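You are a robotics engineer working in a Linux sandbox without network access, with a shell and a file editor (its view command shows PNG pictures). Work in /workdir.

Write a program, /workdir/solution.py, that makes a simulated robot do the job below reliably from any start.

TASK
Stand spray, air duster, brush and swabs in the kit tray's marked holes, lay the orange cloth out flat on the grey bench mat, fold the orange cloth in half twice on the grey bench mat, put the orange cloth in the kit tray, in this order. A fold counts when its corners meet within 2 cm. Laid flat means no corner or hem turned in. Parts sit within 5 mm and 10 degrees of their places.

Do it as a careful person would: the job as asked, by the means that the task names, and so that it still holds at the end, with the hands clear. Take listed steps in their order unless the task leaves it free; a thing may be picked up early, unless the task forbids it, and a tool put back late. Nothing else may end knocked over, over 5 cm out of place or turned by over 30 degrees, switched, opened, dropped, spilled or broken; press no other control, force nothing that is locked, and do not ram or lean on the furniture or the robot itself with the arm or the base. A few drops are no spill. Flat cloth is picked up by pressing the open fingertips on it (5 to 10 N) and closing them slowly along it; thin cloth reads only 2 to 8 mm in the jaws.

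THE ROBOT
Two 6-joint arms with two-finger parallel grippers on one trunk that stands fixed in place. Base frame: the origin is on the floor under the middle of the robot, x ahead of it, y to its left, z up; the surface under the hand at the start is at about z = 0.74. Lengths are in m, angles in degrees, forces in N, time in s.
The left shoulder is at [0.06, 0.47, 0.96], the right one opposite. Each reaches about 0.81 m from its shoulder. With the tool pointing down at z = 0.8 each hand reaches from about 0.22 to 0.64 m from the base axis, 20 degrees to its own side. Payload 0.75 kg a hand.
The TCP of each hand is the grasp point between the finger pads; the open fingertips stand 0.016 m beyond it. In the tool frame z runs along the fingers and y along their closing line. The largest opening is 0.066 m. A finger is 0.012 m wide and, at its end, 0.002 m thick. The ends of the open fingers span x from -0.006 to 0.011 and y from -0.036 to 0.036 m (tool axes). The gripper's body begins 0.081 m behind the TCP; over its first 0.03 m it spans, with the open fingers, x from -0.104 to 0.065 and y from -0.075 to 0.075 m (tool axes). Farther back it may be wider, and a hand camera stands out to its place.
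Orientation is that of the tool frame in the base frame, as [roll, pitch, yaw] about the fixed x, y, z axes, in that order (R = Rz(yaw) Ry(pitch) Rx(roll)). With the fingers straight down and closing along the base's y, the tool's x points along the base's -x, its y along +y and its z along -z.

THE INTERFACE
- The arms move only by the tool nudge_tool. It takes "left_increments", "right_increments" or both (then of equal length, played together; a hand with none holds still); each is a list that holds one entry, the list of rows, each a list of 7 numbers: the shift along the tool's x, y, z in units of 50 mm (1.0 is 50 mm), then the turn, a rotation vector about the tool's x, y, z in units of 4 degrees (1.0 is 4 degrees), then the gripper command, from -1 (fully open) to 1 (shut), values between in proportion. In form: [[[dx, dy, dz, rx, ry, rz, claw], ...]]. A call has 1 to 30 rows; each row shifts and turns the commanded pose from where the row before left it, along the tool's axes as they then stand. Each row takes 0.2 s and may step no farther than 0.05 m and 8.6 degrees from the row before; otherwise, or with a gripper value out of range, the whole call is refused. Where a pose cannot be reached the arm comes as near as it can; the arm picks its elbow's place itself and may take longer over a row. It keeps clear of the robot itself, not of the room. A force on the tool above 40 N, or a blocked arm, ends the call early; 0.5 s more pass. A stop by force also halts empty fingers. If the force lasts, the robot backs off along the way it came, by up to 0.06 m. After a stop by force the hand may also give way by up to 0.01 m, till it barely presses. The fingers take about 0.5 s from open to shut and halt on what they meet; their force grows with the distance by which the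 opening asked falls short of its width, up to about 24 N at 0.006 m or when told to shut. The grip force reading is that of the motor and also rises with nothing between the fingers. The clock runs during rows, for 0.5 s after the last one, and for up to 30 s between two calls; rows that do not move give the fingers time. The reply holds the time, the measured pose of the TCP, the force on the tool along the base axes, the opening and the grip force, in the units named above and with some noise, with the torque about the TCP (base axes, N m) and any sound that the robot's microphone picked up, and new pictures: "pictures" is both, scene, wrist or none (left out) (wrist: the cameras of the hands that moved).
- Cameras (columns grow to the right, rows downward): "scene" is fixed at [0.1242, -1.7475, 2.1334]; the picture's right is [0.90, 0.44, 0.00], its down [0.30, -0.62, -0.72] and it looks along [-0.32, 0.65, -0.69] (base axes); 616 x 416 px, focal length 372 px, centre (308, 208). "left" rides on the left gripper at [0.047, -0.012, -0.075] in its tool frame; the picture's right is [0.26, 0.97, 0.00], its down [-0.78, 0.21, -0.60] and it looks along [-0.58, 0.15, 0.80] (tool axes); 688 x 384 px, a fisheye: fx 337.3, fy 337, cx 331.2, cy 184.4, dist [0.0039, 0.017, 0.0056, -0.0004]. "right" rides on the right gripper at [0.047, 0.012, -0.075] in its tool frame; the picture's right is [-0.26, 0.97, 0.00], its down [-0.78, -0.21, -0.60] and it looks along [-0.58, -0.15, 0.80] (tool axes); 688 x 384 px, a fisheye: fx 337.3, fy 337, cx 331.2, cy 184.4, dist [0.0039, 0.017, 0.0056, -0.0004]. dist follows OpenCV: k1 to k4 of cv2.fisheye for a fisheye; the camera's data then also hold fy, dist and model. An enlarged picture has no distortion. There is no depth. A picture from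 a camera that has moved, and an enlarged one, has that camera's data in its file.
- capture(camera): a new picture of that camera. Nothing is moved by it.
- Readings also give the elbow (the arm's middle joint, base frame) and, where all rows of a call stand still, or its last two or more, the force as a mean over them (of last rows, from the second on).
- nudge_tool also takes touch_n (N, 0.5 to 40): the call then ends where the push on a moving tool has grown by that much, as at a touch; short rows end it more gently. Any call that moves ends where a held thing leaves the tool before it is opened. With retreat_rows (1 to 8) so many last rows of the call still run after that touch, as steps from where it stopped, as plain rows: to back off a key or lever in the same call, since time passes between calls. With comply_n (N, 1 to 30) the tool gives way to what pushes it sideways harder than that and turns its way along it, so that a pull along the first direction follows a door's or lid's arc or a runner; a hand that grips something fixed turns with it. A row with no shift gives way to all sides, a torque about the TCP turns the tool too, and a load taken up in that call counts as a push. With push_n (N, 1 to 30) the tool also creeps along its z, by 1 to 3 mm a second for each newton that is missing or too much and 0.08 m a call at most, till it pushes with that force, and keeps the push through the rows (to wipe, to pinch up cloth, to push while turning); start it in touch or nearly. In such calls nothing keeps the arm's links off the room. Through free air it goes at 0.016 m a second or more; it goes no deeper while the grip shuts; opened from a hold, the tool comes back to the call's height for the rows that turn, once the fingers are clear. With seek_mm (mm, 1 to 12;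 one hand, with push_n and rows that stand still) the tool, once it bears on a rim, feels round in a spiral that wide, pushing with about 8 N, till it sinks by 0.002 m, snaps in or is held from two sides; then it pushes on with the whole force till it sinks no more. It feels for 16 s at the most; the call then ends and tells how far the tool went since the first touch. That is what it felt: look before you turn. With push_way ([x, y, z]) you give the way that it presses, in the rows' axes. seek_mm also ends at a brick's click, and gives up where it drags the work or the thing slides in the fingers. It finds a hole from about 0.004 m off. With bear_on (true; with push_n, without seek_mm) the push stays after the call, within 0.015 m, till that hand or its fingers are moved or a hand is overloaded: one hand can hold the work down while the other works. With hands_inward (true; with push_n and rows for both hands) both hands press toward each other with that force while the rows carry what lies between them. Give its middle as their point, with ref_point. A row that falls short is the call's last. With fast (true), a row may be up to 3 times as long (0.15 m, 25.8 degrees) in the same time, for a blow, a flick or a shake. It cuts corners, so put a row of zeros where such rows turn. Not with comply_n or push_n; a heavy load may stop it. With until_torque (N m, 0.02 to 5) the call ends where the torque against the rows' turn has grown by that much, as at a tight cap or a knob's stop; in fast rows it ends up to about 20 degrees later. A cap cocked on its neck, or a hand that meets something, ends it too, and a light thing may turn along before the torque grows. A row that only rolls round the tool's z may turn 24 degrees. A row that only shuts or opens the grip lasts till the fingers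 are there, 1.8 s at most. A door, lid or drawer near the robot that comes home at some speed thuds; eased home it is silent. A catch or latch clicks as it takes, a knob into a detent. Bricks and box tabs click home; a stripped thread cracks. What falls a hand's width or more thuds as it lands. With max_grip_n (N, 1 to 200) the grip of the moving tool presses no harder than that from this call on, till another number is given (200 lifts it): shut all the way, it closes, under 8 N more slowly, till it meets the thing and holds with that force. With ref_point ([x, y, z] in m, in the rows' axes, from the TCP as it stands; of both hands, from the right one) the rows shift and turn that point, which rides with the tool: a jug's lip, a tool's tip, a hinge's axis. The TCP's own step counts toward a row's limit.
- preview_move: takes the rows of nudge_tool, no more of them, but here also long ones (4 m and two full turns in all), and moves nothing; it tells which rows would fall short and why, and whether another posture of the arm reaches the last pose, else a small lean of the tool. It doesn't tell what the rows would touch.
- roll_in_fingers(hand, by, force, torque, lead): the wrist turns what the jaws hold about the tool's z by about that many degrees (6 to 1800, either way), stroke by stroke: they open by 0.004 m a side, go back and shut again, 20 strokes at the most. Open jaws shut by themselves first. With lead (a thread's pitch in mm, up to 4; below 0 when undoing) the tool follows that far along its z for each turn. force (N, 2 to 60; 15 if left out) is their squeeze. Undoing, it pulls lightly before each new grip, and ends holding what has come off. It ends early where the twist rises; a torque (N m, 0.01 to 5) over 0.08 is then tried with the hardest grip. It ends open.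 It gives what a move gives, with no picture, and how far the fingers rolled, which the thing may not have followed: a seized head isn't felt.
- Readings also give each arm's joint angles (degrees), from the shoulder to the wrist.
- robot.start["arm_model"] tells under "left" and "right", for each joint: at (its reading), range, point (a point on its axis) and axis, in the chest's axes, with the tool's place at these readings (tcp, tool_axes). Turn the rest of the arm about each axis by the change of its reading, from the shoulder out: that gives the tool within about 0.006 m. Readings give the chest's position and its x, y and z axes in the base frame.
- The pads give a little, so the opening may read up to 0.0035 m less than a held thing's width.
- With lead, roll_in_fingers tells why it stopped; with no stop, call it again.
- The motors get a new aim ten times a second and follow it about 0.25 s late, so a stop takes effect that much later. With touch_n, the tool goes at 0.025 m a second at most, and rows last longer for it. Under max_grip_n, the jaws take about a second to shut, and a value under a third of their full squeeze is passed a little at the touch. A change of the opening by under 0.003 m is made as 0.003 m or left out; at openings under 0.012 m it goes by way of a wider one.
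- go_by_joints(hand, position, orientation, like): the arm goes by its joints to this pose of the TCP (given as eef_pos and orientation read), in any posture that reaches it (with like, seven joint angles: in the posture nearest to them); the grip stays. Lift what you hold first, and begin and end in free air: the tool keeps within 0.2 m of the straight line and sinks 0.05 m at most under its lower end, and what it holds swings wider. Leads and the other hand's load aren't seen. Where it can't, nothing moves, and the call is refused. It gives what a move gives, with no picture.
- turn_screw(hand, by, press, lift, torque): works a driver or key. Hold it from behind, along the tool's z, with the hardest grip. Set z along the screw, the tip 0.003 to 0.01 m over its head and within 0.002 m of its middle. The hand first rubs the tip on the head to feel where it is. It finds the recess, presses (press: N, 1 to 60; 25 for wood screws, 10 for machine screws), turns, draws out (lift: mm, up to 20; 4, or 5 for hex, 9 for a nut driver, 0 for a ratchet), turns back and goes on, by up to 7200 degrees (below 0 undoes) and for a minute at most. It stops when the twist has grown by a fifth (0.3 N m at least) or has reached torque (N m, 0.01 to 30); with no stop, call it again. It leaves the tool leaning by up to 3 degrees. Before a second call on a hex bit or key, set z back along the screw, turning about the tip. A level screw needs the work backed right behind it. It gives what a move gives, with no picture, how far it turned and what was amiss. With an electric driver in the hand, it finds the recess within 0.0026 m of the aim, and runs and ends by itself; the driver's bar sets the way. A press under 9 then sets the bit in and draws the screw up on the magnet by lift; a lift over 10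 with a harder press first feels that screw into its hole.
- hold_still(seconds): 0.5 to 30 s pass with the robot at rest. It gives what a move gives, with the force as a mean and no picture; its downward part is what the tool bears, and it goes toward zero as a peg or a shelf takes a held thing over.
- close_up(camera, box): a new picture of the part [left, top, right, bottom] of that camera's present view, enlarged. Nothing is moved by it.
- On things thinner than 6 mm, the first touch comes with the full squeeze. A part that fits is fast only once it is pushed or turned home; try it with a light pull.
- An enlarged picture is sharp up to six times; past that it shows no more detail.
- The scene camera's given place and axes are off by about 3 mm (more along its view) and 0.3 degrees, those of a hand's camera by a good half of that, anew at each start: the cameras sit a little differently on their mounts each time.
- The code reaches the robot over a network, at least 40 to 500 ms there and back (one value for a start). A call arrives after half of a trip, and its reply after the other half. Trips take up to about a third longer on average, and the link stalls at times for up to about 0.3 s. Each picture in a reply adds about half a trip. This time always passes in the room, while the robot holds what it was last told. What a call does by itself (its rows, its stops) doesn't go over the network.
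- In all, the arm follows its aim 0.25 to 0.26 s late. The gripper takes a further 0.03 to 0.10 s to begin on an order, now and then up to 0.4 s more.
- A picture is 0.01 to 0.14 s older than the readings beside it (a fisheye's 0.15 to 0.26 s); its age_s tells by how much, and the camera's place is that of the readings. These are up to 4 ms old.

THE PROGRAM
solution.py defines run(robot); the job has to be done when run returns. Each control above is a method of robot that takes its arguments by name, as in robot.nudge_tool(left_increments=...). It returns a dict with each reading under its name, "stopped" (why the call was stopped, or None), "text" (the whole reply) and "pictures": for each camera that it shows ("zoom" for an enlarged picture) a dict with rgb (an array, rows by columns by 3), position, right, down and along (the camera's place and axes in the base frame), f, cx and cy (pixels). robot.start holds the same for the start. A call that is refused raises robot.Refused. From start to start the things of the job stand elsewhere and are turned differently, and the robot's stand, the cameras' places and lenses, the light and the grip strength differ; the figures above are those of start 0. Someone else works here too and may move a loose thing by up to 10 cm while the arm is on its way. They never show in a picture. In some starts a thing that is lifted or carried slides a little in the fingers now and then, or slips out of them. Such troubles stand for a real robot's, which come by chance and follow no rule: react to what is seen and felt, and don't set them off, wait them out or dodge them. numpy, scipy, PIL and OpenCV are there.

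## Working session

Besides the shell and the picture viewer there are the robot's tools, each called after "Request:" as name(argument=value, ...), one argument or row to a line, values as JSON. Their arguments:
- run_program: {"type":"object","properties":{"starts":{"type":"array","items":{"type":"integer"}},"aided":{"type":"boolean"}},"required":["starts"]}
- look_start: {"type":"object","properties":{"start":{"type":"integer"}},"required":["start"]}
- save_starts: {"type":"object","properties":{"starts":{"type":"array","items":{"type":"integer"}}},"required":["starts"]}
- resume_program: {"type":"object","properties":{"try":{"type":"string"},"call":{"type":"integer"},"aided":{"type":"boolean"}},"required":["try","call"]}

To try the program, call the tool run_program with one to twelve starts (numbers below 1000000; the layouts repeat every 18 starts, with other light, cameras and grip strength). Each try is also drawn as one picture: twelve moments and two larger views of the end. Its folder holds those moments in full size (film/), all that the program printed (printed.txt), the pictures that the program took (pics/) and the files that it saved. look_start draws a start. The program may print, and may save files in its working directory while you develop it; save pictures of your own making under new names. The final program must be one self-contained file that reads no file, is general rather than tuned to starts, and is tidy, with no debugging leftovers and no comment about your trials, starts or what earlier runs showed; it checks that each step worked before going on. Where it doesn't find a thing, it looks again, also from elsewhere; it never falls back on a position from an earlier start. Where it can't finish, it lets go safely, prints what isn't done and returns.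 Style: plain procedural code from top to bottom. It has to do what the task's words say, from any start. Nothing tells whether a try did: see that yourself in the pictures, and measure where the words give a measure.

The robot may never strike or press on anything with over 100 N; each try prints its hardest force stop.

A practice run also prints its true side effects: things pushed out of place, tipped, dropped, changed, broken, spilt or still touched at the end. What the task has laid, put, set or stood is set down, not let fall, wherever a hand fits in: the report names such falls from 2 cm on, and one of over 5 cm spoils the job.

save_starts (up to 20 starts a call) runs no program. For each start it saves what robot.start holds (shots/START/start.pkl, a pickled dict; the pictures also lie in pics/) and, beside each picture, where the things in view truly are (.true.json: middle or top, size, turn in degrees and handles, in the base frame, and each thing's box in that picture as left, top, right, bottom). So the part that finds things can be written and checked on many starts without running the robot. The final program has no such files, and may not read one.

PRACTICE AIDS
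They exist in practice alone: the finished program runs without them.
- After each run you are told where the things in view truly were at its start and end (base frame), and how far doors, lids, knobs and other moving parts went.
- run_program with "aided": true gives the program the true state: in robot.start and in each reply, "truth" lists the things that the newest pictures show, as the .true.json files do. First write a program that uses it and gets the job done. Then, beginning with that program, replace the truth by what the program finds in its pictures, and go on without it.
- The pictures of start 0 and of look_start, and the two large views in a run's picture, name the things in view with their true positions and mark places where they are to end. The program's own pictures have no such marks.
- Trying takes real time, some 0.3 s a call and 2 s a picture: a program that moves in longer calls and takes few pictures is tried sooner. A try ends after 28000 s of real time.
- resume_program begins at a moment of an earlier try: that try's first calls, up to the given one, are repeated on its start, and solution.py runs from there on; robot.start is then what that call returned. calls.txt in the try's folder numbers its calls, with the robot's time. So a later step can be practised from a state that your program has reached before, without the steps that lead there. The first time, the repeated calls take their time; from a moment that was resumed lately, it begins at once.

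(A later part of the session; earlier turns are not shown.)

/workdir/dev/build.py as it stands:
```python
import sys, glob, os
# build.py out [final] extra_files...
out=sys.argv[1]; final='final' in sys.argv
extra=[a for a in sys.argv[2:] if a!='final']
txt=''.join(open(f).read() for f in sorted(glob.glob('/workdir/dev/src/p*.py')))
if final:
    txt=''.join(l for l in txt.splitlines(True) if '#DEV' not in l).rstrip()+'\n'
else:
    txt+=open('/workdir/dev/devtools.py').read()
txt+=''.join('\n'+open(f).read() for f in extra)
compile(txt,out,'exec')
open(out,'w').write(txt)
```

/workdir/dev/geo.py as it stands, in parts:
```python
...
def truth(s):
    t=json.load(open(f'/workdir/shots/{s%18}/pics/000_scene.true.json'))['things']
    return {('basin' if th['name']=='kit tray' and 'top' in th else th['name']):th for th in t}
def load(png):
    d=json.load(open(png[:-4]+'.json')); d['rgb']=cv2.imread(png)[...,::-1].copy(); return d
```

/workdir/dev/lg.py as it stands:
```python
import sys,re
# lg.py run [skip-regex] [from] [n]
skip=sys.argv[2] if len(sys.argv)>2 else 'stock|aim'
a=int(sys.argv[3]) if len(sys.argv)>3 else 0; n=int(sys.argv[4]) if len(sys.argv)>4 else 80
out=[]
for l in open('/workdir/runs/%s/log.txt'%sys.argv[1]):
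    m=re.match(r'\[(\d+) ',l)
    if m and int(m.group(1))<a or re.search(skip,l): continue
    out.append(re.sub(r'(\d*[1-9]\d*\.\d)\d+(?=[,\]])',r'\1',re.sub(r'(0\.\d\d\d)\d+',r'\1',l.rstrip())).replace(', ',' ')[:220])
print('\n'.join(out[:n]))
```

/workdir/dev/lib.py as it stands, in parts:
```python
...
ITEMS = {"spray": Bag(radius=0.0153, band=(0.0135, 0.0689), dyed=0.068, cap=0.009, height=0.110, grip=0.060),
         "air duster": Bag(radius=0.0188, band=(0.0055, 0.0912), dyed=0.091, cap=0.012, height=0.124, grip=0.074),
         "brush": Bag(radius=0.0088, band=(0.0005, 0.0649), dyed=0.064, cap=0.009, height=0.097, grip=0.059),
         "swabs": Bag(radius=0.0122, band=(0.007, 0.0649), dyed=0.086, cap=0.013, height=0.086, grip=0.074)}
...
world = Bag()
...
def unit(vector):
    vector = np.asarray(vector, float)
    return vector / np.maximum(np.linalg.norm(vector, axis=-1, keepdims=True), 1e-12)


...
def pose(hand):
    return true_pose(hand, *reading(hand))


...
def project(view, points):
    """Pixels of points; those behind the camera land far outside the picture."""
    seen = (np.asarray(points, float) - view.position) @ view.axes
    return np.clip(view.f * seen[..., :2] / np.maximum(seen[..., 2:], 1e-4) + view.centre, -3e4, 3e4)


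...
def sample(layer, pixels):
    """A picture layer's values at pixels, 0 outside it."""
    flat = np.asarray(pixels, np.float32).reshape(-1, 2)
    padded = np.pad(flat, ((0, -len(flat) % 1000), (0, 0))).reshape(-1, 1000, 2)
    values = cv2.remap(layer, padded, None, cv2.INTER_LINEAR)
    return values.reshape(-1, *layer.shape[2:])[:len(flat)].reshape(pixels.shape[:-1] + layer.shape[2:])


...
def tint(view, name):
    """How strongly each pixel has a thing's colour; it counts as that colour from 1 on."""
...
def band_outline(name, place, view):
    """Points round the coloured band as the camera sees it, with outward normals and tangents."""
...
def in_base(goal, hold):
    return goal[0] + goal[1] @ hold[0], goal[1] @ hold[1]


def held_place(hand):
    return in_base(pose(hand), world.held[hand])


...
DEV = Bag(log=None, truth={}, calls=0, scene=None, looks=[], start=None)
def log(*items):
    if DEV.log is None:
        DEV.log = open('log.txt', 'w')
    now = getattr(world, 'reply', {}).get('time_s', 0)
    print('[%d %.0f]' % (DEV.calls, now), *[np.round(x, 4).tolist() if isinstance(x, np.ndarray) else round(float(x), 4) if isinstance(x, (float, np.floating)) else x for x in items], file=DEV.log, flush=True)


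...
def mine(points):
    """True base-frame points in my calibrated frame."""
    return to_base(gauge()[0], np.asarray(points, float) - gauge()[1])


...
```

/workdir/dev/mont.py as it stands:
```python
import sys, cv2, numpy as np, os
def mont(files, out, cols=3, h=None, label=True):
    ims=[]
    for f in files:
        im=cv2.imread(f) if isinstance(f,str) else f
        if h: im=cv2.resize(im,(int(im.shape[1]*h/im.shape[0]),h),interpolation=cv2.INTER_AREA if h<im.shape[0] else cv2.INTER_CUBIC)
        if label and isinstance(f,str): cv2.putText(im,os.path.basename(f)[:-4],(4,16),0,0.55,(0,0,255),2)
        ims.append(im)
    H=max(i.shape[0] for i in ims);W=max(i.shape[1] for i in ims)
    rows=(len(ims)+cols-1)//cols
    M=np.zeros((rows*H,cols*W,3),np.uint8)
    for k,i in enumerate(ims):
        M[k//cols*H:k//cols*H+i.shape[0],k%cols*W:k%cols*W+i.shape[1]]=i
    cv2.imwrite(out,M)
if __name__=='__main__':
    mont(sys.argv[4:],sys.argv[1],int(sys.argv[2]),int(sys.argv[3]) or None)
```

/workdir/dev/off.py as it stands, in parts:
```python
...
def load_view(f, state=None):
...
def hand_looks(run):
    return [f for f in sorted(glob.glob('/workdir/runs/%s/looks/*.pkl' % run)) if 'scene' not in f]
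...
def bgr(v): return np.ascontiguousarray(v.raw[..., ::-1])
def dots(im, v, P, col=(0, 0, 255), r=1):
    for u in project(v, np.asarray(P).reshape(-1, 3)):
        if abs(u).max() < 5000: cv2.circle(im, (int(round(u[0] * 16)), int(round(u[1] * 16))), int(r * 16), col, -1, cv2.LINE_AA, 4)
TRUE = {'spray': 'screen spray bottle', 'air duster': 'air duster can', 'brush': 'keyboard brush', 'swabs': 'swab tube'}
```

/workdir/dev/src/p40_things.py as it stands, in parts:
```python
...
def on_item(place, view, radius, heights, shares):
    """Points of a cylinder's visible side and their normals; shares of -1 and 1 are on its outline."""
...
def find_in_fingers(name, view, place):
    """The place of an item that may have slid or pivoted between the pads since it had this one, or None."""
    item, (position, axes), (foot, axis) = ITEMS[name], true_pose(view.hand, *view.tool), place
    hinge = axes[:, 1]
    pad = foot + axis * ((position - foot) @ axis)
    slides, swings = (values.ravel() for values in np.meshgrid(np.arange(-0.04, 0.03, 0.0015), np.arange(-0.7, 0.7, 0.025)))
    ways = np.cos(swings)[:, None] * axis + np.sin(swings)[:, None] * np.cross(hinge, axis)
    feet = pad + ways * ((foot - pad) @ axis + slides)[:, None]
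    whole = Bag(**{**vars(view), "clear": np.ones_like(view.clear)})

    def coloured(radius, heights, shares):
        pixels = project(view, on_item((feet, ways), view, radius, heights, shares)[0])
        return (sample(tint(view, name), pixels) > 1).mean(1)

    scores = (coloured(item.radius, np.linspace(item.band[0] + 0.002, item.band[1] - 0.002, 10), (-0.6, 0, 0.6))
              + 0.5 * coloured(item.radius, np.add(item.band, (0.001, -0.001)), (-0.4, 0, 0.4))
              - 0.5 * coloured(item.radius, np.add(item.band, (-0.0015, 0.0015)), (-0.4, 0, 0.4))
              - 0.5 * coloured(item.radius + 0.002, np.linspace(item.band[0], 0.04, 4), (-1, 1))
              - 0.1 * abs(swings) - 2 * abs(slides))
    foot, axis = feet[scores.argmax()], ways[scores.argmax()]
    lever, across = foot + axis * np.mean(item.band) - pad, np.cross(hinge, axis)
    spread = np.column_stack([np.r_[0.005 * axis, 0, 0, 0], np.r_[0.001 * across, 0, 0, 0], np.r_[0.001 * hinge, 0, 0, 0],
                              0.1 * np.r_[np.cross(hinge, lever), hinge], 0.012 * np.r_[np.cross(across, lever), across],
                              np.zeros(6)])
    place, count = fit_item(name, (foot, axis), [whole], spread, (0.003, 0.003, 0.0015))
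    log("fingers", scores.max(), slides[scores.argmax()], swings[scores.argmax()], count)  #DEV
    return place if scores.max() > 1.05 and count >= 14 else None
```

View /workdir/pics/m.png

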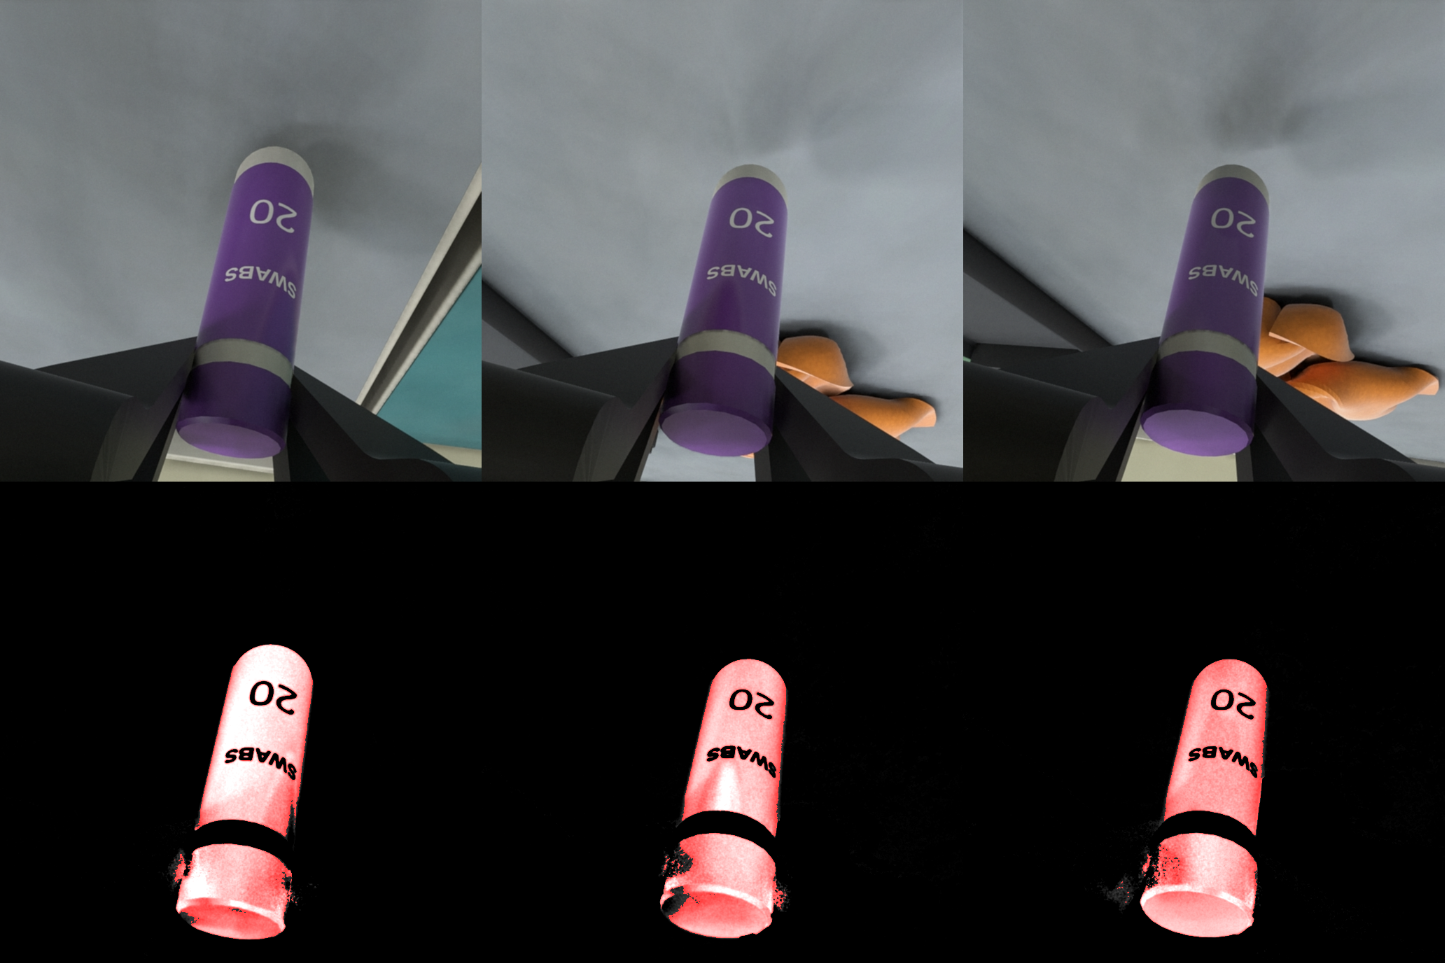

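```bash
cd /workdir && python3 - <<'E'
import re
f='dev/src/p40_things.py'; s=open(f).read()
a=s.index("    slides, swings = (values.ravel()"); b=s.index("    foot, axis = feet[scores.argmax()]")
s=s[:a]+'''    slides, swings, leans = (values.ravel() for values in np.meshgrid(
        np.arange(-0.04, 0.03, 0.0015), np.arange(-0.7, 0.7, 0.025), np.arange(-0.05, 0.051, 0.025)))
    ways = unit(np.cos(swings)[:, None] * axis + np.sin(swings)[:, None] * np.cross(hinge, axis) + leans[:, None] * hinge)
    feet = pad + ways * ((foot - pad) @ axis + slides)[:, None]
    whole = Bag(**{**vars(view), "clear": np.ones_like(view.clear)})

    def coloured(radius, heights, shares):
        pixels = project(view, on_item((feet, ways), view, radius, heights, shares)[0])
        return (sample(tint(view, name), pixels) > 1).mean(1)

    lower_half = np.linspace(item.band[0] + 0.002, 0.045, 4)
    scores = (0.7 * coloured(item.radius, np.linspace(item.band[0] + 0.002, item.band[1] - 0.002, 8), (-0.5, 0.5))
              + 0.3 * coloured(item.radius - 0.002, lower_half, (-1, 1))
              - 0.3 * coloured(item.radius + 0.002, lower_half, (-1, 1))
              + 0.5 * coloured(item.radius, np.add(item.band, (0.001, -0.001)), (-0.4, 0, 0.4))
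              - 0.5 * coloured(item.radius, np.add(item.band, (-0.0015, 0.0015)), (-0.4, 0, 0.4))
              - 0.15 * abs(swings) - 4 * abs(slides) - 0.5 * abs(leans))
'''+s[b:]
s=s.replace('log("fingers", scores.max(), slides[scores.argmax()], swings[scores.argmax()], count)','log("fingers", scores.max(), slides[scores.argmax()], swings[scores.argmax()], leans[scores.argmax()], count)')
open(f,'w').write(s)
E
cat > dev/an20.py <<'E'
from off import *
import time
out=[]
lib.log=lambda *a: out.append(a)
for run in sorted(glob.glob('/workdir/runs/014_*')):
    run=os.path.basename(run); prev=None
    for f in hand_looks(run):
        d=pickle.load(open(f,'rb')); st=d['state']
        if not st['held'] or d['camera'] not in st['held']: prev=None; continue
        v=load_view(f); name=[n for n in ITEMS if n not in world.filled][0]
        if prev is None: prev=world.held[v.hand]
        t=DEV.truth[TRUE[name]]; t0=time.time()
        pl=in_base(pose(v.hand),prev); p2=find_in_fingers(name,v,pl)
        if p2 is None: print(run,v.name,name,'NONE',out[-1]); continue
        c=mine(t['centre'])
        print(run[4:],v.name,name[:5],'err',((p2[0]+p2[1]*ITEMS[name].height/2-c)*1000).round(1),'tilt',t.get('tilt'),np.degrees(np.arccos(p2[1][2])).round(1),np.round(out[-1][1:],3),round(time.time()-t0,1))
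E
cd dev && python3 an20.py
```

```text
start1 0017_right spray err [ 0.2 -2.6 -0.4] tilt 2 1.2 [ 1.409 -0.001 -0.025  0.    28.   ] 0.2
start1 0019_right spray err [-0.5 -3.   1. ] tilt 1 0.7 [ 1.492 -0.001 -0.025  0.    27.   ] 0.2
start1 0054_right air d err [ 2.3 -1.8 -1.4] tilt 2 1.5 [ 1.492 -0.001 -0.025  0.    34.   ] 0.2
start1 0056_right air d err [ 0.4 -1.3  0.7] tilt 0 0.7 [ 1.48  -0.001 -0.025 -0.025 34.   ] 0.2
start1 0091_left brush err [ 0.1 -0.   1.3] tilt 1 0.3 [ 1.411  0.001 -0.025  0.    38.   ] 0.3
014_start1 0093_left brush NONE ('fingers', np.float64(0.9525833333333332), np.float64(0.0005000000000000351), np.float64(-0.024999999999999356), np.float64(0.0), 25)
014_start1 0095_left brush NONE ('fingers', np.float64(1.02025), np.float64(-0.02649999999999999), np.float64(-0.1999999999999995), np.float64(-0.025), 24)
014_start1 0097_left brush NONE ('fingers', np.float64(1.02025), np.float64(-0.02649999999999999), np.float64(-0.1999999999999995), np.float64(-0.025), 25)
014_start1 0100_left brush NONE ('fingers', np.float64(0.9525833333333333), np.float64(0.0005000000000000351), np.float64(-0.024999999999999356), np.float64(0.0), 23)
014_start1 0102_left brush NONE ('fingers', np.float64(0.9519166666666666), np.float64(0.0065000000000000405), np.float64(-0.4249999999999997), np.float64(0.0), 18)
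014_start1 0104_left brush NONE ('fingers', np.float64(0.9654166666666667), np.float64(0.005000000000000039), np.float64(-0.37499999999999967), np.float64(0.0), 20)
014_start1 0107_left brush NONE ('fingers', np.float64(0.9150833333333332), np.float64(0.0005000000000000351), np.float64(-0.024999999999999356), np.float64(0.0), 23)
014_start1 0109_left brush NONE ('fingers', np.float64(0.9616666666666667), np.float64(0.005000000000000039), np.float64(-0.3999999999999997), np.float64(0.0), 20)
014_start1 0111_left brush NONE ('fingers', np.float64(0.9963333333333334), np.float64(0.0005000000000000351), np.float64(-0.024999999999999356), np.float64(0.0), 26)
014_start1 0114_left brush NONE ('fingers', np.float64(0.9444166666666667), np.float64(0.0065000000000000405), np.float64(-0.47499999999999976), np.float64(0.0), 16)
014_start1 0116_left brush NONE ('fingers', np.float64(0.9150833333333332), np.float64(0.0005000000000000351), np.float64(-0.024999999999999356), np.float64(0.0), 24)
014_start1 0118_left brush NONE ('fingers', np.float64(0.9904999999999998), np.float64(0.0005000000000000351), np.float64(-0.04999999999999938), np.float64(0.0), 27)
014_start1 0121_left brush NONE ('fingers', np.float64(0.9106666666666665), np.float64(0.0065000000000000405), np.float64(-0.44999999999999973), np.float64(0.0), 15)
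014_start1 0123_left brush NONE ('fingers', np.float64(0.9465833333333333), np.float64(0.0020000000000000365), np.float64(-0.024999999999999356), np.float64(0.0), 25)
014_start1 0125_left brush NONE ('fingers', np.float64(0.9654166666666667), np.float64(0.005000000000000039), np.float64(-0.37499999999999967), np.float64(0.0), 19)
014_start1 0128_left brush NONE ('fingers', np.float64(0.9069166666666666), np.float64(0.0065000000000000405), np.float64(-0.47499999999999976), np.float64(0.0), 16)
014_start1 0130_left brush NONE ('fingers', np.float64(0.9616666666666667), np.float64(0.005000000000000039), np.float64(-0.3999999999999997), np.float64(0.0), 19)
014_start1 0132_left brush NONE ('fingers', np.float64(0.9984166666666666), np.float64(0.0005000000000000351), np.float64(-0.024999999999999356), np.float64(0.0), 27)
014_start1 0135_left brush NONE ('fingers', np.float64(0.9546666666666667), np.float64(0.0005000000000000351), np.float64(-0.024999999999999356), np.float64(0.0), 23)
014_start1 0137_left brush NONE ('fingers', np.float64(0.9356666666666668), np.float64(-0.018999999999999982), np.float64(-0.1999999999999995), np.float64(0.0), 21)
014_start1 0139_left brush NONE ('fingers', np.float64(0.9789166666666667), np.float64(0.003500000000000038), np.float64(-0.3249999999999996), np.float64(0.0), 19)
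014_start1 0142_left brush NONE ('fingers', np.float64(0.9546666666666667), np.float64(0.0005000000000000351), np.float64(-0.024999999999999356), np.float64(0.0), 23)
014_start1 0144_left brush NONE ('fingers', np.float64(0.9616666666666667), np.float64(0.005000000000000039), np.float64(-0.3999999999999997), np.float64(0.0), 18)
014_start1 0146_left brush NONE ('fingers', np.float64(0.9654166666666667), np.float64(0.005000000000000039), np.float64(-0.37499999999999967), np.float64(0.0), 19)
014_start1 0149_left brush NONE ('fingers', np.float64(0.9444166666666667), np.float64(0.0065000000000000405), np.float64(-0.47499999999999976), np.float64(0.0), 17)
014_start1 0151_left brush NONE ('fingers', np.float64(0.9616666666666667), np.float64(0.005000000000000039), np.float64(-0.3999999999999997), np.float64(0.0), 19)
014_start1 0153_left brush NONE ('fingers', np.float64(1.0359166666666666), np.float64(0.0005000000000000351), np.float64(-0.024999999999999356), np.float64(0.0), 26)
014_start1 0155_left brush NONE ('fingers', np.float64(0.9546666666666667), np.float64(0.0005000000000000351), np.float64(-0.024999999999999356), np.float64(0.0), 23)
014_start1 0179_right brush NONE ('fingers', np.float64(0.8255833333333334), np.float64(-0.0009999999999999662), np.float64(-0.024999999999999356), np.float64(0.0), 24)
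014_start1 0181_right brush NONE ('fingers', np.float64(0.8438333333333335), np.float64(-0.00549999999999997), np.float64(-0.0749999999999994), np.float64(0.0), 23)
014_start1 0183_right brush NONE ('fingers', np.float64(0.8015833333333334), np.float64(-0.014499999999999978), np.float64(-0.7), np.float64(0.0), 15)
start1 0186_right brush err [ 0.6 -1.4  0.8] tilt 1 2.2 [ 1.486 -0.002 -0.025  0.    39.   ] 0.1
start1 0221_left swabs err [-2.4  0.8  4.9] tilt 2 1.5 [ 1.282 -0.007 -0.075 -0.025 33.   ] 0.1
start1 0223_left swabs err [-0.7  3.1  5.6] tilt 1 0.7 [ 1.367  0.002 -0.025  0.    33.   ] 0.1
start1 0245_right swabs err [-0.7  8.1 -0.9] tilt 1 13.5 [ 1.159 -0.005 -0.375 -0.025 20.   ] 0.2
start1 0247_right swabs err [-0.1 -3.1  3.4] tilt 0 1.2 [ 1.449 -0.001 -0.025  0.    34.   ] 0.1
014_start2 0017_right spray NONE ('fingers', np.float64(1.0385000000000002), np.float64(-0.030999999999999993), np.float64(-0.24999999999999956), np.float64(-0.025), 19)
start2 0019_right spray err [-0.1 -2.   1.5] tilt 1 0.4 [ 1.446 -0.001  0.    -0.025 35.   ] 0.1
start2 0053_right air d err [ 1.2 -0.7 -0.6] tilt 2 1.8 [ 1.288  0.001  0.     0.    32.   ] 0.1
start2 0055_right air d err [ 0.5 -0.6  1. ] tilt 0 0.6 [ 1.413 -0.001  0.     0.    30.   ] 0.2
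start2 0088_right brush err [ 1.8 -0.1 -1.4] tilt 2 2.0 [ 1.26  -0.002 -0.05  -0.025 40.   ] 0.1
start2 0090_right brush err [-0.1 -1.1  0.8] tilt 2 1.2 [ 1.474 -0.002 -0.025 -0.025 39.   ] 0.1
start2 0125_left swabs err [-1.6  1.1  4.9] tilt 2 1.2 [ 1.415  0.001  0.     0.    38.   ] 0.1
start2 0127_left swabs err [-2.1 -0.3  5.9] tilt 1 0.2 [ 1.402  0.001  0.    -0.025 38.   ] 0.2
start2 0149_right swabs err [ 0.6 -2.3  1.5] tilt 1 0.1 [ 1.409 -0.001 -0.025  0.    36.   ] 0.1
start2 0151_right swabs err [-0.7 -3.1  3.8] tilt 1 0.9 [ 1.48  -0.001 -0.025 -0.025 34.   ] 0.1
start3 0017_right spray err [ 1.4 -1.1  1.9] tilt 2 2.1 [ 1.498  0.001  0.     0.    34.   ] 0.1
start3 0019_right spray err [-0.7 -1.2  2.4] tilt 2 2.4 [ 1.443 -0.004 -0.025  0.    29.   ] 0.2
start3 0062_right air d err [ 1.5 -0.4  1.4] tilt 4 3.5 [ 1.467  0.002  0.    -0.05  33.   ] 0.1
start3 0064_right air d err [-0.9 -1.3  1. ] tilt 0 1.0 [ 1.485  0.001  0.    -0.025 32.   ] 0.2
start3 0099_left brush err [0. 2. 1.] tilt 1 1.6 [ 1.485  0.001  0.    -0.025 37.   ] 0.1
start3 0101_left brush err [1.1 1.4 0.4] tilt 1 0.5 [ 1.152  0.001  0.    -0.025 30.   ] 0.1
start3 0126_right brush err [0.8 0.4 0.5] tilt 1 0.5 [ 1.157 -0.001 -0.025  0.    33.   ] 0.2
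start3 0128_right brush err [-0.1 -0.8  0.6] tilt 0 0.7 [ 1.496 -0.001  0.     0.    40.   ] 0.2
start3 0164_left swabs err [-1.5  2.1  4.8] tilt 1 0.4 [ 1.451  0.002 -0.025  0.    35.   ] 0.2
start3 0166_left swabs err [0.1 0.1 4.1] tilt 0 6.7 [ 1.203  0.004 -0.275  0.    20.   ] 0.2
start3 0189_right swabs err [-0.5 -0.4  3. ] tilt 1 1.0 [ 1.353 -0.001 -0.025 -0.025 34.   ] 0.2
start3 0191_right swabs err [-0.9 -1.5  4.1] tilt 0 1.0 [ 1.402  0.001  0.    -0.025 35.   ] 0.1
start4 0017_right spray err [ 1.5 -2.1  1.9] tilt 3 3.1 [ 1.492  0.002  0.     0.    35.   ] 0.1
start4 0019_right spray err [-0.5 -2.7  1.7] tilt 1 0.7 [ 1.492  0.002  0.     0.    34.   ] 0.1
start4 0052_left air d err [-2.5  1.8  3.5] tilt 2 1.1 [ 1.309  0.004  0.    -0.025 34.   ] 0.1
start4 0054_left air d err [-3.2  2.2  2.3] tilt 0 0.8 [ 1.352  0.002  0.    -0.025 34.   ] 0.1
start4 0078_right air d err [-0.3 -1.7  0.8] tilt 1 0.9 [ 1.358  0.001  0.     0.025 33.   ] 0.1
start4 0080_right air d err [-0.3 -1.8  1.8] tilt 0 0.8 [ 1.331  0.001  0.     0.    32.   ] 0.1
start4 0112_right brush err [ 0.3 -1.8 -1.2] tilt 0 1.1 [ 1.393 -0.001 -0.05   0.025 40.   ] 0.1
start4 0114_right brush err [-0.1 -2.6  0.3] tilt 1 0.8 [ 1.387 -0.002 -0.05   0.025 40.   ] 0.1
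start4 0157_right swabs err [ 0.6 -0.9  2.2] tilt 3 1.7 [ 1.482  0.001 -0.025 -0.025 38.   ] 0.1
start4 0159_right swabs err [ 0.1 -1.3  3.6] tilt 1 1.1 [ 1.482  0.001 -0.025 -0.025 39.   ] 0.1
start5 0017_left spray err [-2.3  3.5  1.1] tilt 2 2.2 [ 1.402  0.001  0.     0.025 33.   ] 0.1
start5 0019_left spray err [-2.3  2.9  3.9] tilt 2 0.7 [ 1.278  0.001 -0.025  0.025 35.   ] 0.1
start5 0037_right spray err [ 1.7 -1.4  0.8] tilt 1 0.7 [ 1.121  0.001  0.     0.    26.   ] 0.1
start5 0039_right spray err [ 0.3 -2.3  1.2] tilt 1 0.8 [ 1.417  0.001  0.     0.    28.   ] 0.1
start5 0074_left air d err [-3.3  2.9  1.2] tilt 1 0.6 [ 1.285 -0.007 -0.05   0.025 33.   ] 0.1
start5 0076_left air d err [-3.6  2.9  1.6] tilt 2 1.6 [ 1.319  0.001  0.     0.025 35.   ] 0.1
start5 0078_left air d err [-1.7  4.2  3.8] tilt 1 0.2 [ 1.398  0.001 -0.025  0.025 34.   ] 0.1
start5 0080_left air d err [-2.5  4.8  3.6] tilt 3 2.1 [ 1.303  0.001 -0.025  0.05  34.   ] 0.1
start5 0082_left air d err [-2.1  4.3  3.4] tilt 5 4.1 [ 1.315  0.001 -0.025  0.025 34.   ] 0.1
start5 0085_left air d err [-2.4  4.3  3.4] tilt 2 0.7 [ 1.303  0.001 -0.025  0.05  34.   ] 0.1
start5 0087_left air d err [-1.8  4.4  3.6] tilt 3 2.0 [ 1.315  0.001 -0.025  0.025 34.   ] 0.1
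start5 0089_left air d err [-2.1  4.1  3.8] tilt 5 4.0 [ 1.386  0.001 -0.025  0.05  34.   ] 0.1
start5 0092_left air d err [-1.4  5.2  3.2] tilt 2 0.7 [ 1.315  0.001 -0.025  0.025 34.   ] 0.1
start5 0094_left air d err [-2.6  4.2  4. ] tilt 3 2.0 [ 1.278  0.001 -0.025  0.025 34.   ] 0.1
start5 0096_left air d err [-2.5  4.4  3.7] tilt 5 3.8 [ 1.386  0.001 -0.025  0.05  34.   ] 0.2
start5 0099_left air d err [-2.6  5.   3.7] tilt 2 0.8 [ 1.386  0.001 -0.025  0.05  34.   ] 0.2
start5 0101_left air d err [-2.5  4.6  3.8] tilt 3 2.4 [ 1.315  0.001 -0.025  0.025 34.   ] 0.1
start5 0103_left air d err [-2.3  4.8  3.6] tilt 5 4.3 [ 1.278  0.001 -0.025  0.025 34.   ] 0.1
start5 0106_left air d err [-2.3  5.1  3.3] tilt 1 0.5 [ 1.259  0.001 -0.025  0.05  34.   ] 0.1
start5 0108_left air d err [-2.3  4.8  3.3] tilt 3 1.7 [ 1.315  0.001 -0.025  0.025 34.   ] 0.1
start5 0110_left air d err [-2.   4.8  3.7] tilt 4 3.4 [ 1.386  0.001 -0.025  0.05  34.   ] 0.1
start5 0113_left air d err [-2.2  4.3  3.4] tilt 2 0.7 [ 1.303  0.001 -0.025  0.05  35.   ] 0.1
start5 0115_left air d err [-2.2  4.9  3.7] tilt 3 2.1 [ 1.315  0.001 -0.025  0.025 34.   ] 0.1
start5 0117_left air d err [-2.5  3.9  4.2] tilt 5 4.0 [ 1.315  0.001 -0.025  0.025 34.   ] 0.1
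start5 0120_left air d err [-2.5  4.6  3.2] tilt 2 0.5 [ 1.313 -0.001 -0.025  0.025 34.   ] 0.1
start5 0122_left air d err [-1.9  4.6  4. ] tilt 3 2.3 [ 1.303  0.001 -0.025  0.05  34.   ] 0.1
start5 0124_left air d err [-2.4  4.5  4.1] tilt 5 4.2 [ 1.303  0.001 -0.025  0.05  34.   ] 0.1
start5 0127_left air d err [-2.   5.   3.9] tilt 1 0.4 [ 1.315  0.001 -0.025  0.025 34.   ] 0.2
start5 0129_left air d err [-2.5  4.6  3.1] tilt 3 2.2 [ 1.361  0.001 -0.025  0.025 34.   ] 0.1
start5 0131_left air d err [-2.1  4.4  3.1] tilt 5 4.4 [ 1.303  0.001 -0.025  0.05  34.   ] 0.1
start5 0134_left air d err [-2.   5.2  4.1] tilt 1 0.5 [ 1.315  0.001 -0.025  0.025 34.   ] 0.1
start5 0136_left air d err [-1.7  4.4  4. ] tilt 3 2.0 [ 1.315  0.001 -0.025  0.025 34.   ] 0.1
start5 0138_left air d err [-2.3  4.4  3.8] tilt 5 4.0 [ 1.272  0.002 -0.025  0.025 34.   ] 0.1
start5 0141_left air d err [-2.5  4.2  3.8] tilt 1 0.4 [ 1.259  0.001 -0.025  0.05  33.   ] 0.1
start5 0143_left air d err [-2.4  4.3  3.2] tilt 3 1.9 [ 1.315  0.001 -0.025  0.025 34.   ] 0.1
start5 0145_left air d err [-2.   4.4  3.7] tilt 5 3.8 [ 1.398  0.001 -0.025  0.025 34.   ] 0.1
start5 0148_left air d err [-2.5  4.4  3.6] tilt 2 0.7 [ 1.398  0.001 -0.025  0.025 34.   ] 0.1
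start5 0150_left air d err [-1.7  4.2  3.4] tilt 3 2.0 [ 1.361  0.001 -0.025  0.025 34.   ] 0.1
start5 0152_left air d err [-2.1  4.3  3.6] tilt 5 4.0 [ 1.315  0.001 -0.025  0.025 34.   ] 0.2
start5 0155_left air d err [-2.1  4.3  3.5] tilt 2 0.6 [ 1.315  0.001 -0.025  0.025 34.   ] 0.2
start5 0157_left air d err [-2.   4.4  4.1] tilt 3 2.3 [ 1.386  0.001 -0.025  0.05  34.   ] 0.1
start5 0159_left air d err [-1.8  5.   3.5] tilt 5 4.2 [ 1.386  0.001 -0.025  0.05  34.   ] 0.1
start5 0179_right air d err [ 0.7 -0.3  1.1] tilt 2 1.0 [ 1.454  0.001  0.     0.    33.   ] 0.1
start5 0181_right air d err [ 0.5 -0.9  0.9] tilt 0 0.9 [ 1.452 -0.001  0.     0.    33.   ] 0.1
start5 0214_right brush err [ 0.6  0.2 -1.7] tilt 1 1.1 [ 1.111 -0.001 -0.05   0.    31.   ] 0.1
start5 0216_right brush err [ 0.2 -0.3 -0.4] tilt 1 0.9 [ 1.228 -0.002 -0.05   0.    38.   ] 0.1
start5 0259_left swabs err [-2.9  5.4  3.1] tilt 1 1.3 [ 1.403 -0.002 -0.025  0.    38.   ] 0.1
start5 0261_left swabs err [-2.3  6.6  4.9] tilt 1 0.4 [ 1.13  -0.001 -0.15   0.025 28.   ] 0.1
start5 0282_right swabs err [1.7 0.7 1.9] tilt 1 0.8 [ 1.25   0.001 -0.025  0.    28.   ] 0.1
start5 0284_right swabs err [ 0.3 -0.1  4.2] tilt 0 1.3 [ 1.45   0.001 -0.025  0.    32.   ] 0.1
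start7 0017_left spray err [0.3 1.  2.3] tilt 3 3.7 [ 1.417 -0.001 -0.025  0.    33.   ] 0.1
start7 0019_left spray err [1.  1.5 3.3] tilt 1 0.1 [ 1.492 -0.001 -0.025  0.    34.   ] 0.1
start7 0042_right spray err [-1.8 -4.3 -0.4] tilt 2 1.0 [ 1.396 -0.001 -0.025 -0.025 33.   ] 0.1
start7 0044_right spray err [-1.8 -3.9 -0.1] tilt 1 0.6 [ 1.396 -0.001 -0.025 -0.025 30.   ] 0.1
start7 0081_left air d err [1.6 5.1 1.7] tilt 1 1.0 [ 1.498  0.001  0.     0.    32.   ] 0.1
start7 0083_left air d err [2.1 4.3 2.1] tilt 1 0.6 [ 1.405  0.002 -0.025  0.    32.   ] 0.1
start7 0106_right air d err [-0.8  0.4 -0.9] tilt 1 1.6 [ 1.396 -0.025 -0.025  0.    39.   ] 0.1
start7 0108_right air d err [-0.  -0.4 -0.1] tilt 1 1.3 [ 1.174 -0.028 -0.025  0.    36.   ] 0.1
start7 0142_right brush err [-1.3 -0.4 -2.3] tilt 1 0.1 [ 1.381 -0.004 -0.05  -0.025 38.   ] 0.1
start7 0144_right brush err [-0.1 -1.3 -0.3] tilt 1 0.7 [ 1.381 -0.004 -0.05  -0.025 38.   ] 0.1
start7 0178_left swabs err [1.1 5.2 4.3] tilt 2 2.3 [ 1.311  0.001 -0.025  0.025 37.   ] 0.1
start7 0180_left swabs err [-0.1  4.1  4.6] tilt 1 0.7 [ 1.448  0.002  0.     0.    37.   ] 0.1
start7 0201_right swabs err [-1.  -0.7  1.7] tilt 0 1.3 [ 1.309 -0.001 -0.05  -0.025 35.   ] 0.2
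start7 0203_right swabs err [ 0.5 -2.   1.8] tilt 1 0.7 [ 1.362 -0.002 -0.05   0.    37.   ] 0.1
start8 0017_right spray err [ 2.8 -1.9  0.9] tilt 2 1.9 [ 1.454  0.001  0.     0.    37.   ] 0.1
start8 0019_right spray err [ 0.3 -2.5  1.8] tilt 1 0.4 [ 1.452 -0.001  0.     0.    30.   ] 0.1
start8 0054_left air d err [0.5 3.3 2.4] tilt 1 0.6 [ 1.492  0.002  0.     0.    34.   ] 0.1
start8 0056_left air d err [2.3 3.5 2.2] tilt 1 0.9 [ 1.402  0.001  0.    -0.025 34.   ] 0.1
start8 0080_right air d err [ 3.2  0.5 -0. ] tilt 2 1.4 [ 1.413 -0.001  0.     0.    34.   ] 0.1
start8 0082_right air d err [-0.1 -1.3  1.2] tilt 0 0.7 [ 1.358  0.001  0.     0.025 33.   ] 0.1
start8 0115_right brush err [ 1.3  0.  -1.9] tilt 1 1.8 [ 1.22  -0.001 -0.075 -0.025 38.   ] 0.1
start8 0117_right brush err [-0.1 -0.9 -0. ] tilt 1 0.9 [ 1.395 -0.002 -0.075  0.    39.   ] 0.2
start8 0151_left swabs err [0.9 3.3 4.3] tilt 2 2.2 [ 1.306  0.001  0.    -0.05  37.   ] 0.2
start8 0153_left swabs err [1.7 5.1 2.9] tilt 24 24.5 [ 1.402  0.001  0.    -0.025 37.   ] 0.3
start8 0175_right swabs err [ 2.3 -2.7  1.6] tilt 1 0.5 [ 1.327  0.001  0.     0.    38.   ] 0.1
start8 0177_right swabs err [ 0.4 -2.3  3. ] tilt 1 0.8 [ 1.331  0.001  0.     0.    38.   ] 0.1
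start9 0017_left spray err [-1.1  0.7  3.1] tilt 3 2.7 [ 1.454  0.002  0.     0.    33.   ] 0.1
start9 0019_left spray err [-2.6  0.3  3.1] tilt 0 0.4 [ 1.367  0.002 -0.025  0.    33.   ] 0.2
start9 0042_right spray err [-1.8 -1.4  2.7] tilt 2 1.5 [ 1.398  0.002  0.     0.025 31.   ] 0.1
start9 0044_right spray err [-1.3 -1.9  3.2] tilt 1 0.9 [ 1.398  0.002  0.     0.025 31.   ] 0.1
start9 0076_right air d err [-1.1 -0.9  1. ] tilt 1 1.3 [ 1.407  0.001 -0.025  0.    28.   ] 0.1
start9 0078_right air d err [-0.3 -1.3  1.5] tilt 1 0.3 [ 1.45   0.001 -0.025  0.    26.   ] 0.2
start9 0116_right brush err [-0.6 -0.5  1. ] tilt 2 1.0 [ 1.494  0.001 -0.025  0.    39.   ] 0.1
start9 0118_right brush err [-0.5 -0.5  1.6] tilt 1 0.4 [ 1.494  0.001 -0.025  0.    39.   ] 0.1
start9 0151_left swabs err [-1.5  0.3  4.7] tilt 1 0.3 [ 1.398  0.001 -0.025 -0.025 38.   ] 0.2
start9 0153_left swabs err [-2.   0.7  3.9] tilt 5 5.9 [ 1.469 -0.001 -0.1   -0.025 35.   ] 0.2
start9 0155_left swabs err [-2.3  1.   3.7] tilt 17 18.0 [ 1.469 -0.001 -0.1   -0.025 32.   ] 0.2
```

```bash
cd /workdir && python3 dev/lg.py 014_start1 'fingers|hold' 86 30 | cut -c1-200; echo; python3 dev/lg.py 014_start5 'fingers|hold' 70 14 | cut -c1-200; cat > dev/an19.py <<'E'
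from off import *
ims=[]
for run,c,n in (('014_start1','0093_left','brush'),('014_start1','0179_right','brush'),('014_start2','0017_right','spray'),('014_start1','0245_right','swabs'),('014_start3','0166_left','swabs')):
    v=load_view('/workdir/runs/%s/looks/%s.pkl'%(run,c))
    t=tint(v,n); im=bgr(v).copy()
    m=np.clip(t*60,0,255).astype(np.uint8); m=cv2.cvtColor(m,cv2.COLOR_GRAY2BGR); m[t>1,2]=255
    dots(im,v,band_outline(n,held_place(v.hand),v)[0],r=2)
    ims+= [np.vstack([im,m])[:,100:600]]
    for y in (260,350,450): print(v.rgb[y,340].round(), (v.blueness[y,340]-world.cast[v.hand][1]).round(2),(v.greenness[y,340]-world.cast[v.hand][2]).round(2),end=' | ')
    print()
cv2.imwrite('/workdir/pics/m.png',cv2.resize(np.hstack(ims),None,fx=.65,fy=.65))
E
cd dev && python3 an19.py
```

```text
[89 103] gripped brush 0.016 31.6 [-0.216 -1.5 2.7]
[89 103] spot [0.253 0.032 0.74] -126.1785
[119 128] spot [0.253 0.032 0.74] -126.1785
[147 150] spot [0.253 0.032 0.74] -126.1785
[165 164] lowered [253.6 32.7 741.7] [2.6 -2.4 6.2] [-0.7 2.8 6.6] 4.5
[167 168] plan brush right True [113.9 27.0 0.0]
[171 177] aim brush 37 0.837 [2.1 -1.0 -0.007]
[173 178] aim brush 35 0.783 [0.192 0.061 -0.025]
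[177 184] gripped brush 0.016 31.7 [0.314 1.5 5.4]
[186 194] hole 1.0 [0.0 0.0 0.0]
[201 208] lowered [473.1 -319.7 765.2] [1.2 4.4 4.8] [0.1 0.1 0.5] 4.0
[208 214] lowered [473.5 -319.8 743.3] [1.6 4.3 7.2] [-1.7 -1.3 6.7] 6.0
[210 218] plan swabs left False [-37.0 27.0 0.0]
[213 222] aim swabs 34 1.0 [-0.933 -0.806 0.031]
[215 224] aim swabs 26 1.0 [-0.096 -0.316 0.048]
[219 229] gripped swabs 0.023 32.1 [1.8 -1.2 1.1]
[219 229] spot [0.253 0.032 0.74] -96.1785
[231 242] lowered [253.3 31.4 745.3] [4.2 -2.6 6.8] [-0.3 2.4 6.6] 3.6
[233 246] plan swabs right True [98.9 27.0 0.0]
[237 254] aim swabs 33 1.0 [1.7 -2.0 -0.007]
[239 255] aim swabs 34 1.0 [-0.324 -0.474 -0.001]
[243 261] gripped swabs 0.024 31.0 [1.4 1.9 5.4]
[247 268] hole 0.833 [0.0 0.0 0.0]
[262 281] lowered [472.6 -368.2 765.0] [-0.084 4.7 4.6] [0.9 -0.6 1.6] 4.0
[267 286] lowered [473.8 -367.3 746.7] [1.1 5.7 7.4] [-2.3 -1.3 8.1] 6.0

[72 79] gripped air duster 0.036 32.5 [1.8 -1.3 3.3]
[72 79] spot [0.253 -0.000 0.74] -127.6191
[104 103] spot [0.253 -0.000 0.74] -127.6191
[132 122] spot [0.253 -0.000 0.74] -127.6191
[168 152] stock air duster (array([0.256 0.021 0.74  ]) array([-0.      0.000  1.    ]))
[168 152] stock swabs (array([0.374  0.337 0.74  ]) array([-0.000 -0.      1.    ]))
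[168 152] stock brush (array([0.340 0.183 0.74  ]) array([-0.000  0.      1.    ]))
[168 152] plan air duster right True [98.1 27.0 0.0]
[171 157] aim air duster 38 0.945 [0.609 -0.817 0.017]
[173 158] aim air duster 36 0.945 [-0.027 -0.074 0.024]
[177 164] gripped air duster 0.036 32.3 [-0.323 0.886 2.6]
[181 170] hole 0.633 [-1.0 0.0 0.0]
[195 181] lowered [470.4 -221.6 765.9] [0.522 3.5 4.0] [1.1 -0.6 0.5] 3.6
[201 186] lowered [470.0 -220.1 744.6] [0.103 5.0 6.2] [-3.1 -1.4 6.9] 5.6
[139. 142. 135.] -0.01 0.01 | [ 57. 110.  57.] 0.02 0.54 | [41. 96. 42.] 0.02 0.67 | 
[114. 116. 111.] -0.01 0.01 | [47. 82. 45.] -0.01 0.47 | [48. 99. 45.] -0.03 0.63 | 
[72. 70. 69.] -0.02 -0.0 | [90. 91. 91.] 0.04 0.01 | [91. 90. 86.] -0.03 0.01 | 
[103. 104.  99.] -0.03 0.01 | [79. 55. 90.] 0.13 -0.39 | [82. 53. 92.] 0.12 -0.43 | 
[159. 161. 163.] -0.01 0.0 | [ 94.  66. 116.] 0.16 -0.4 | [ 88.  58. 110.] 0.17 -0.45 | 
```

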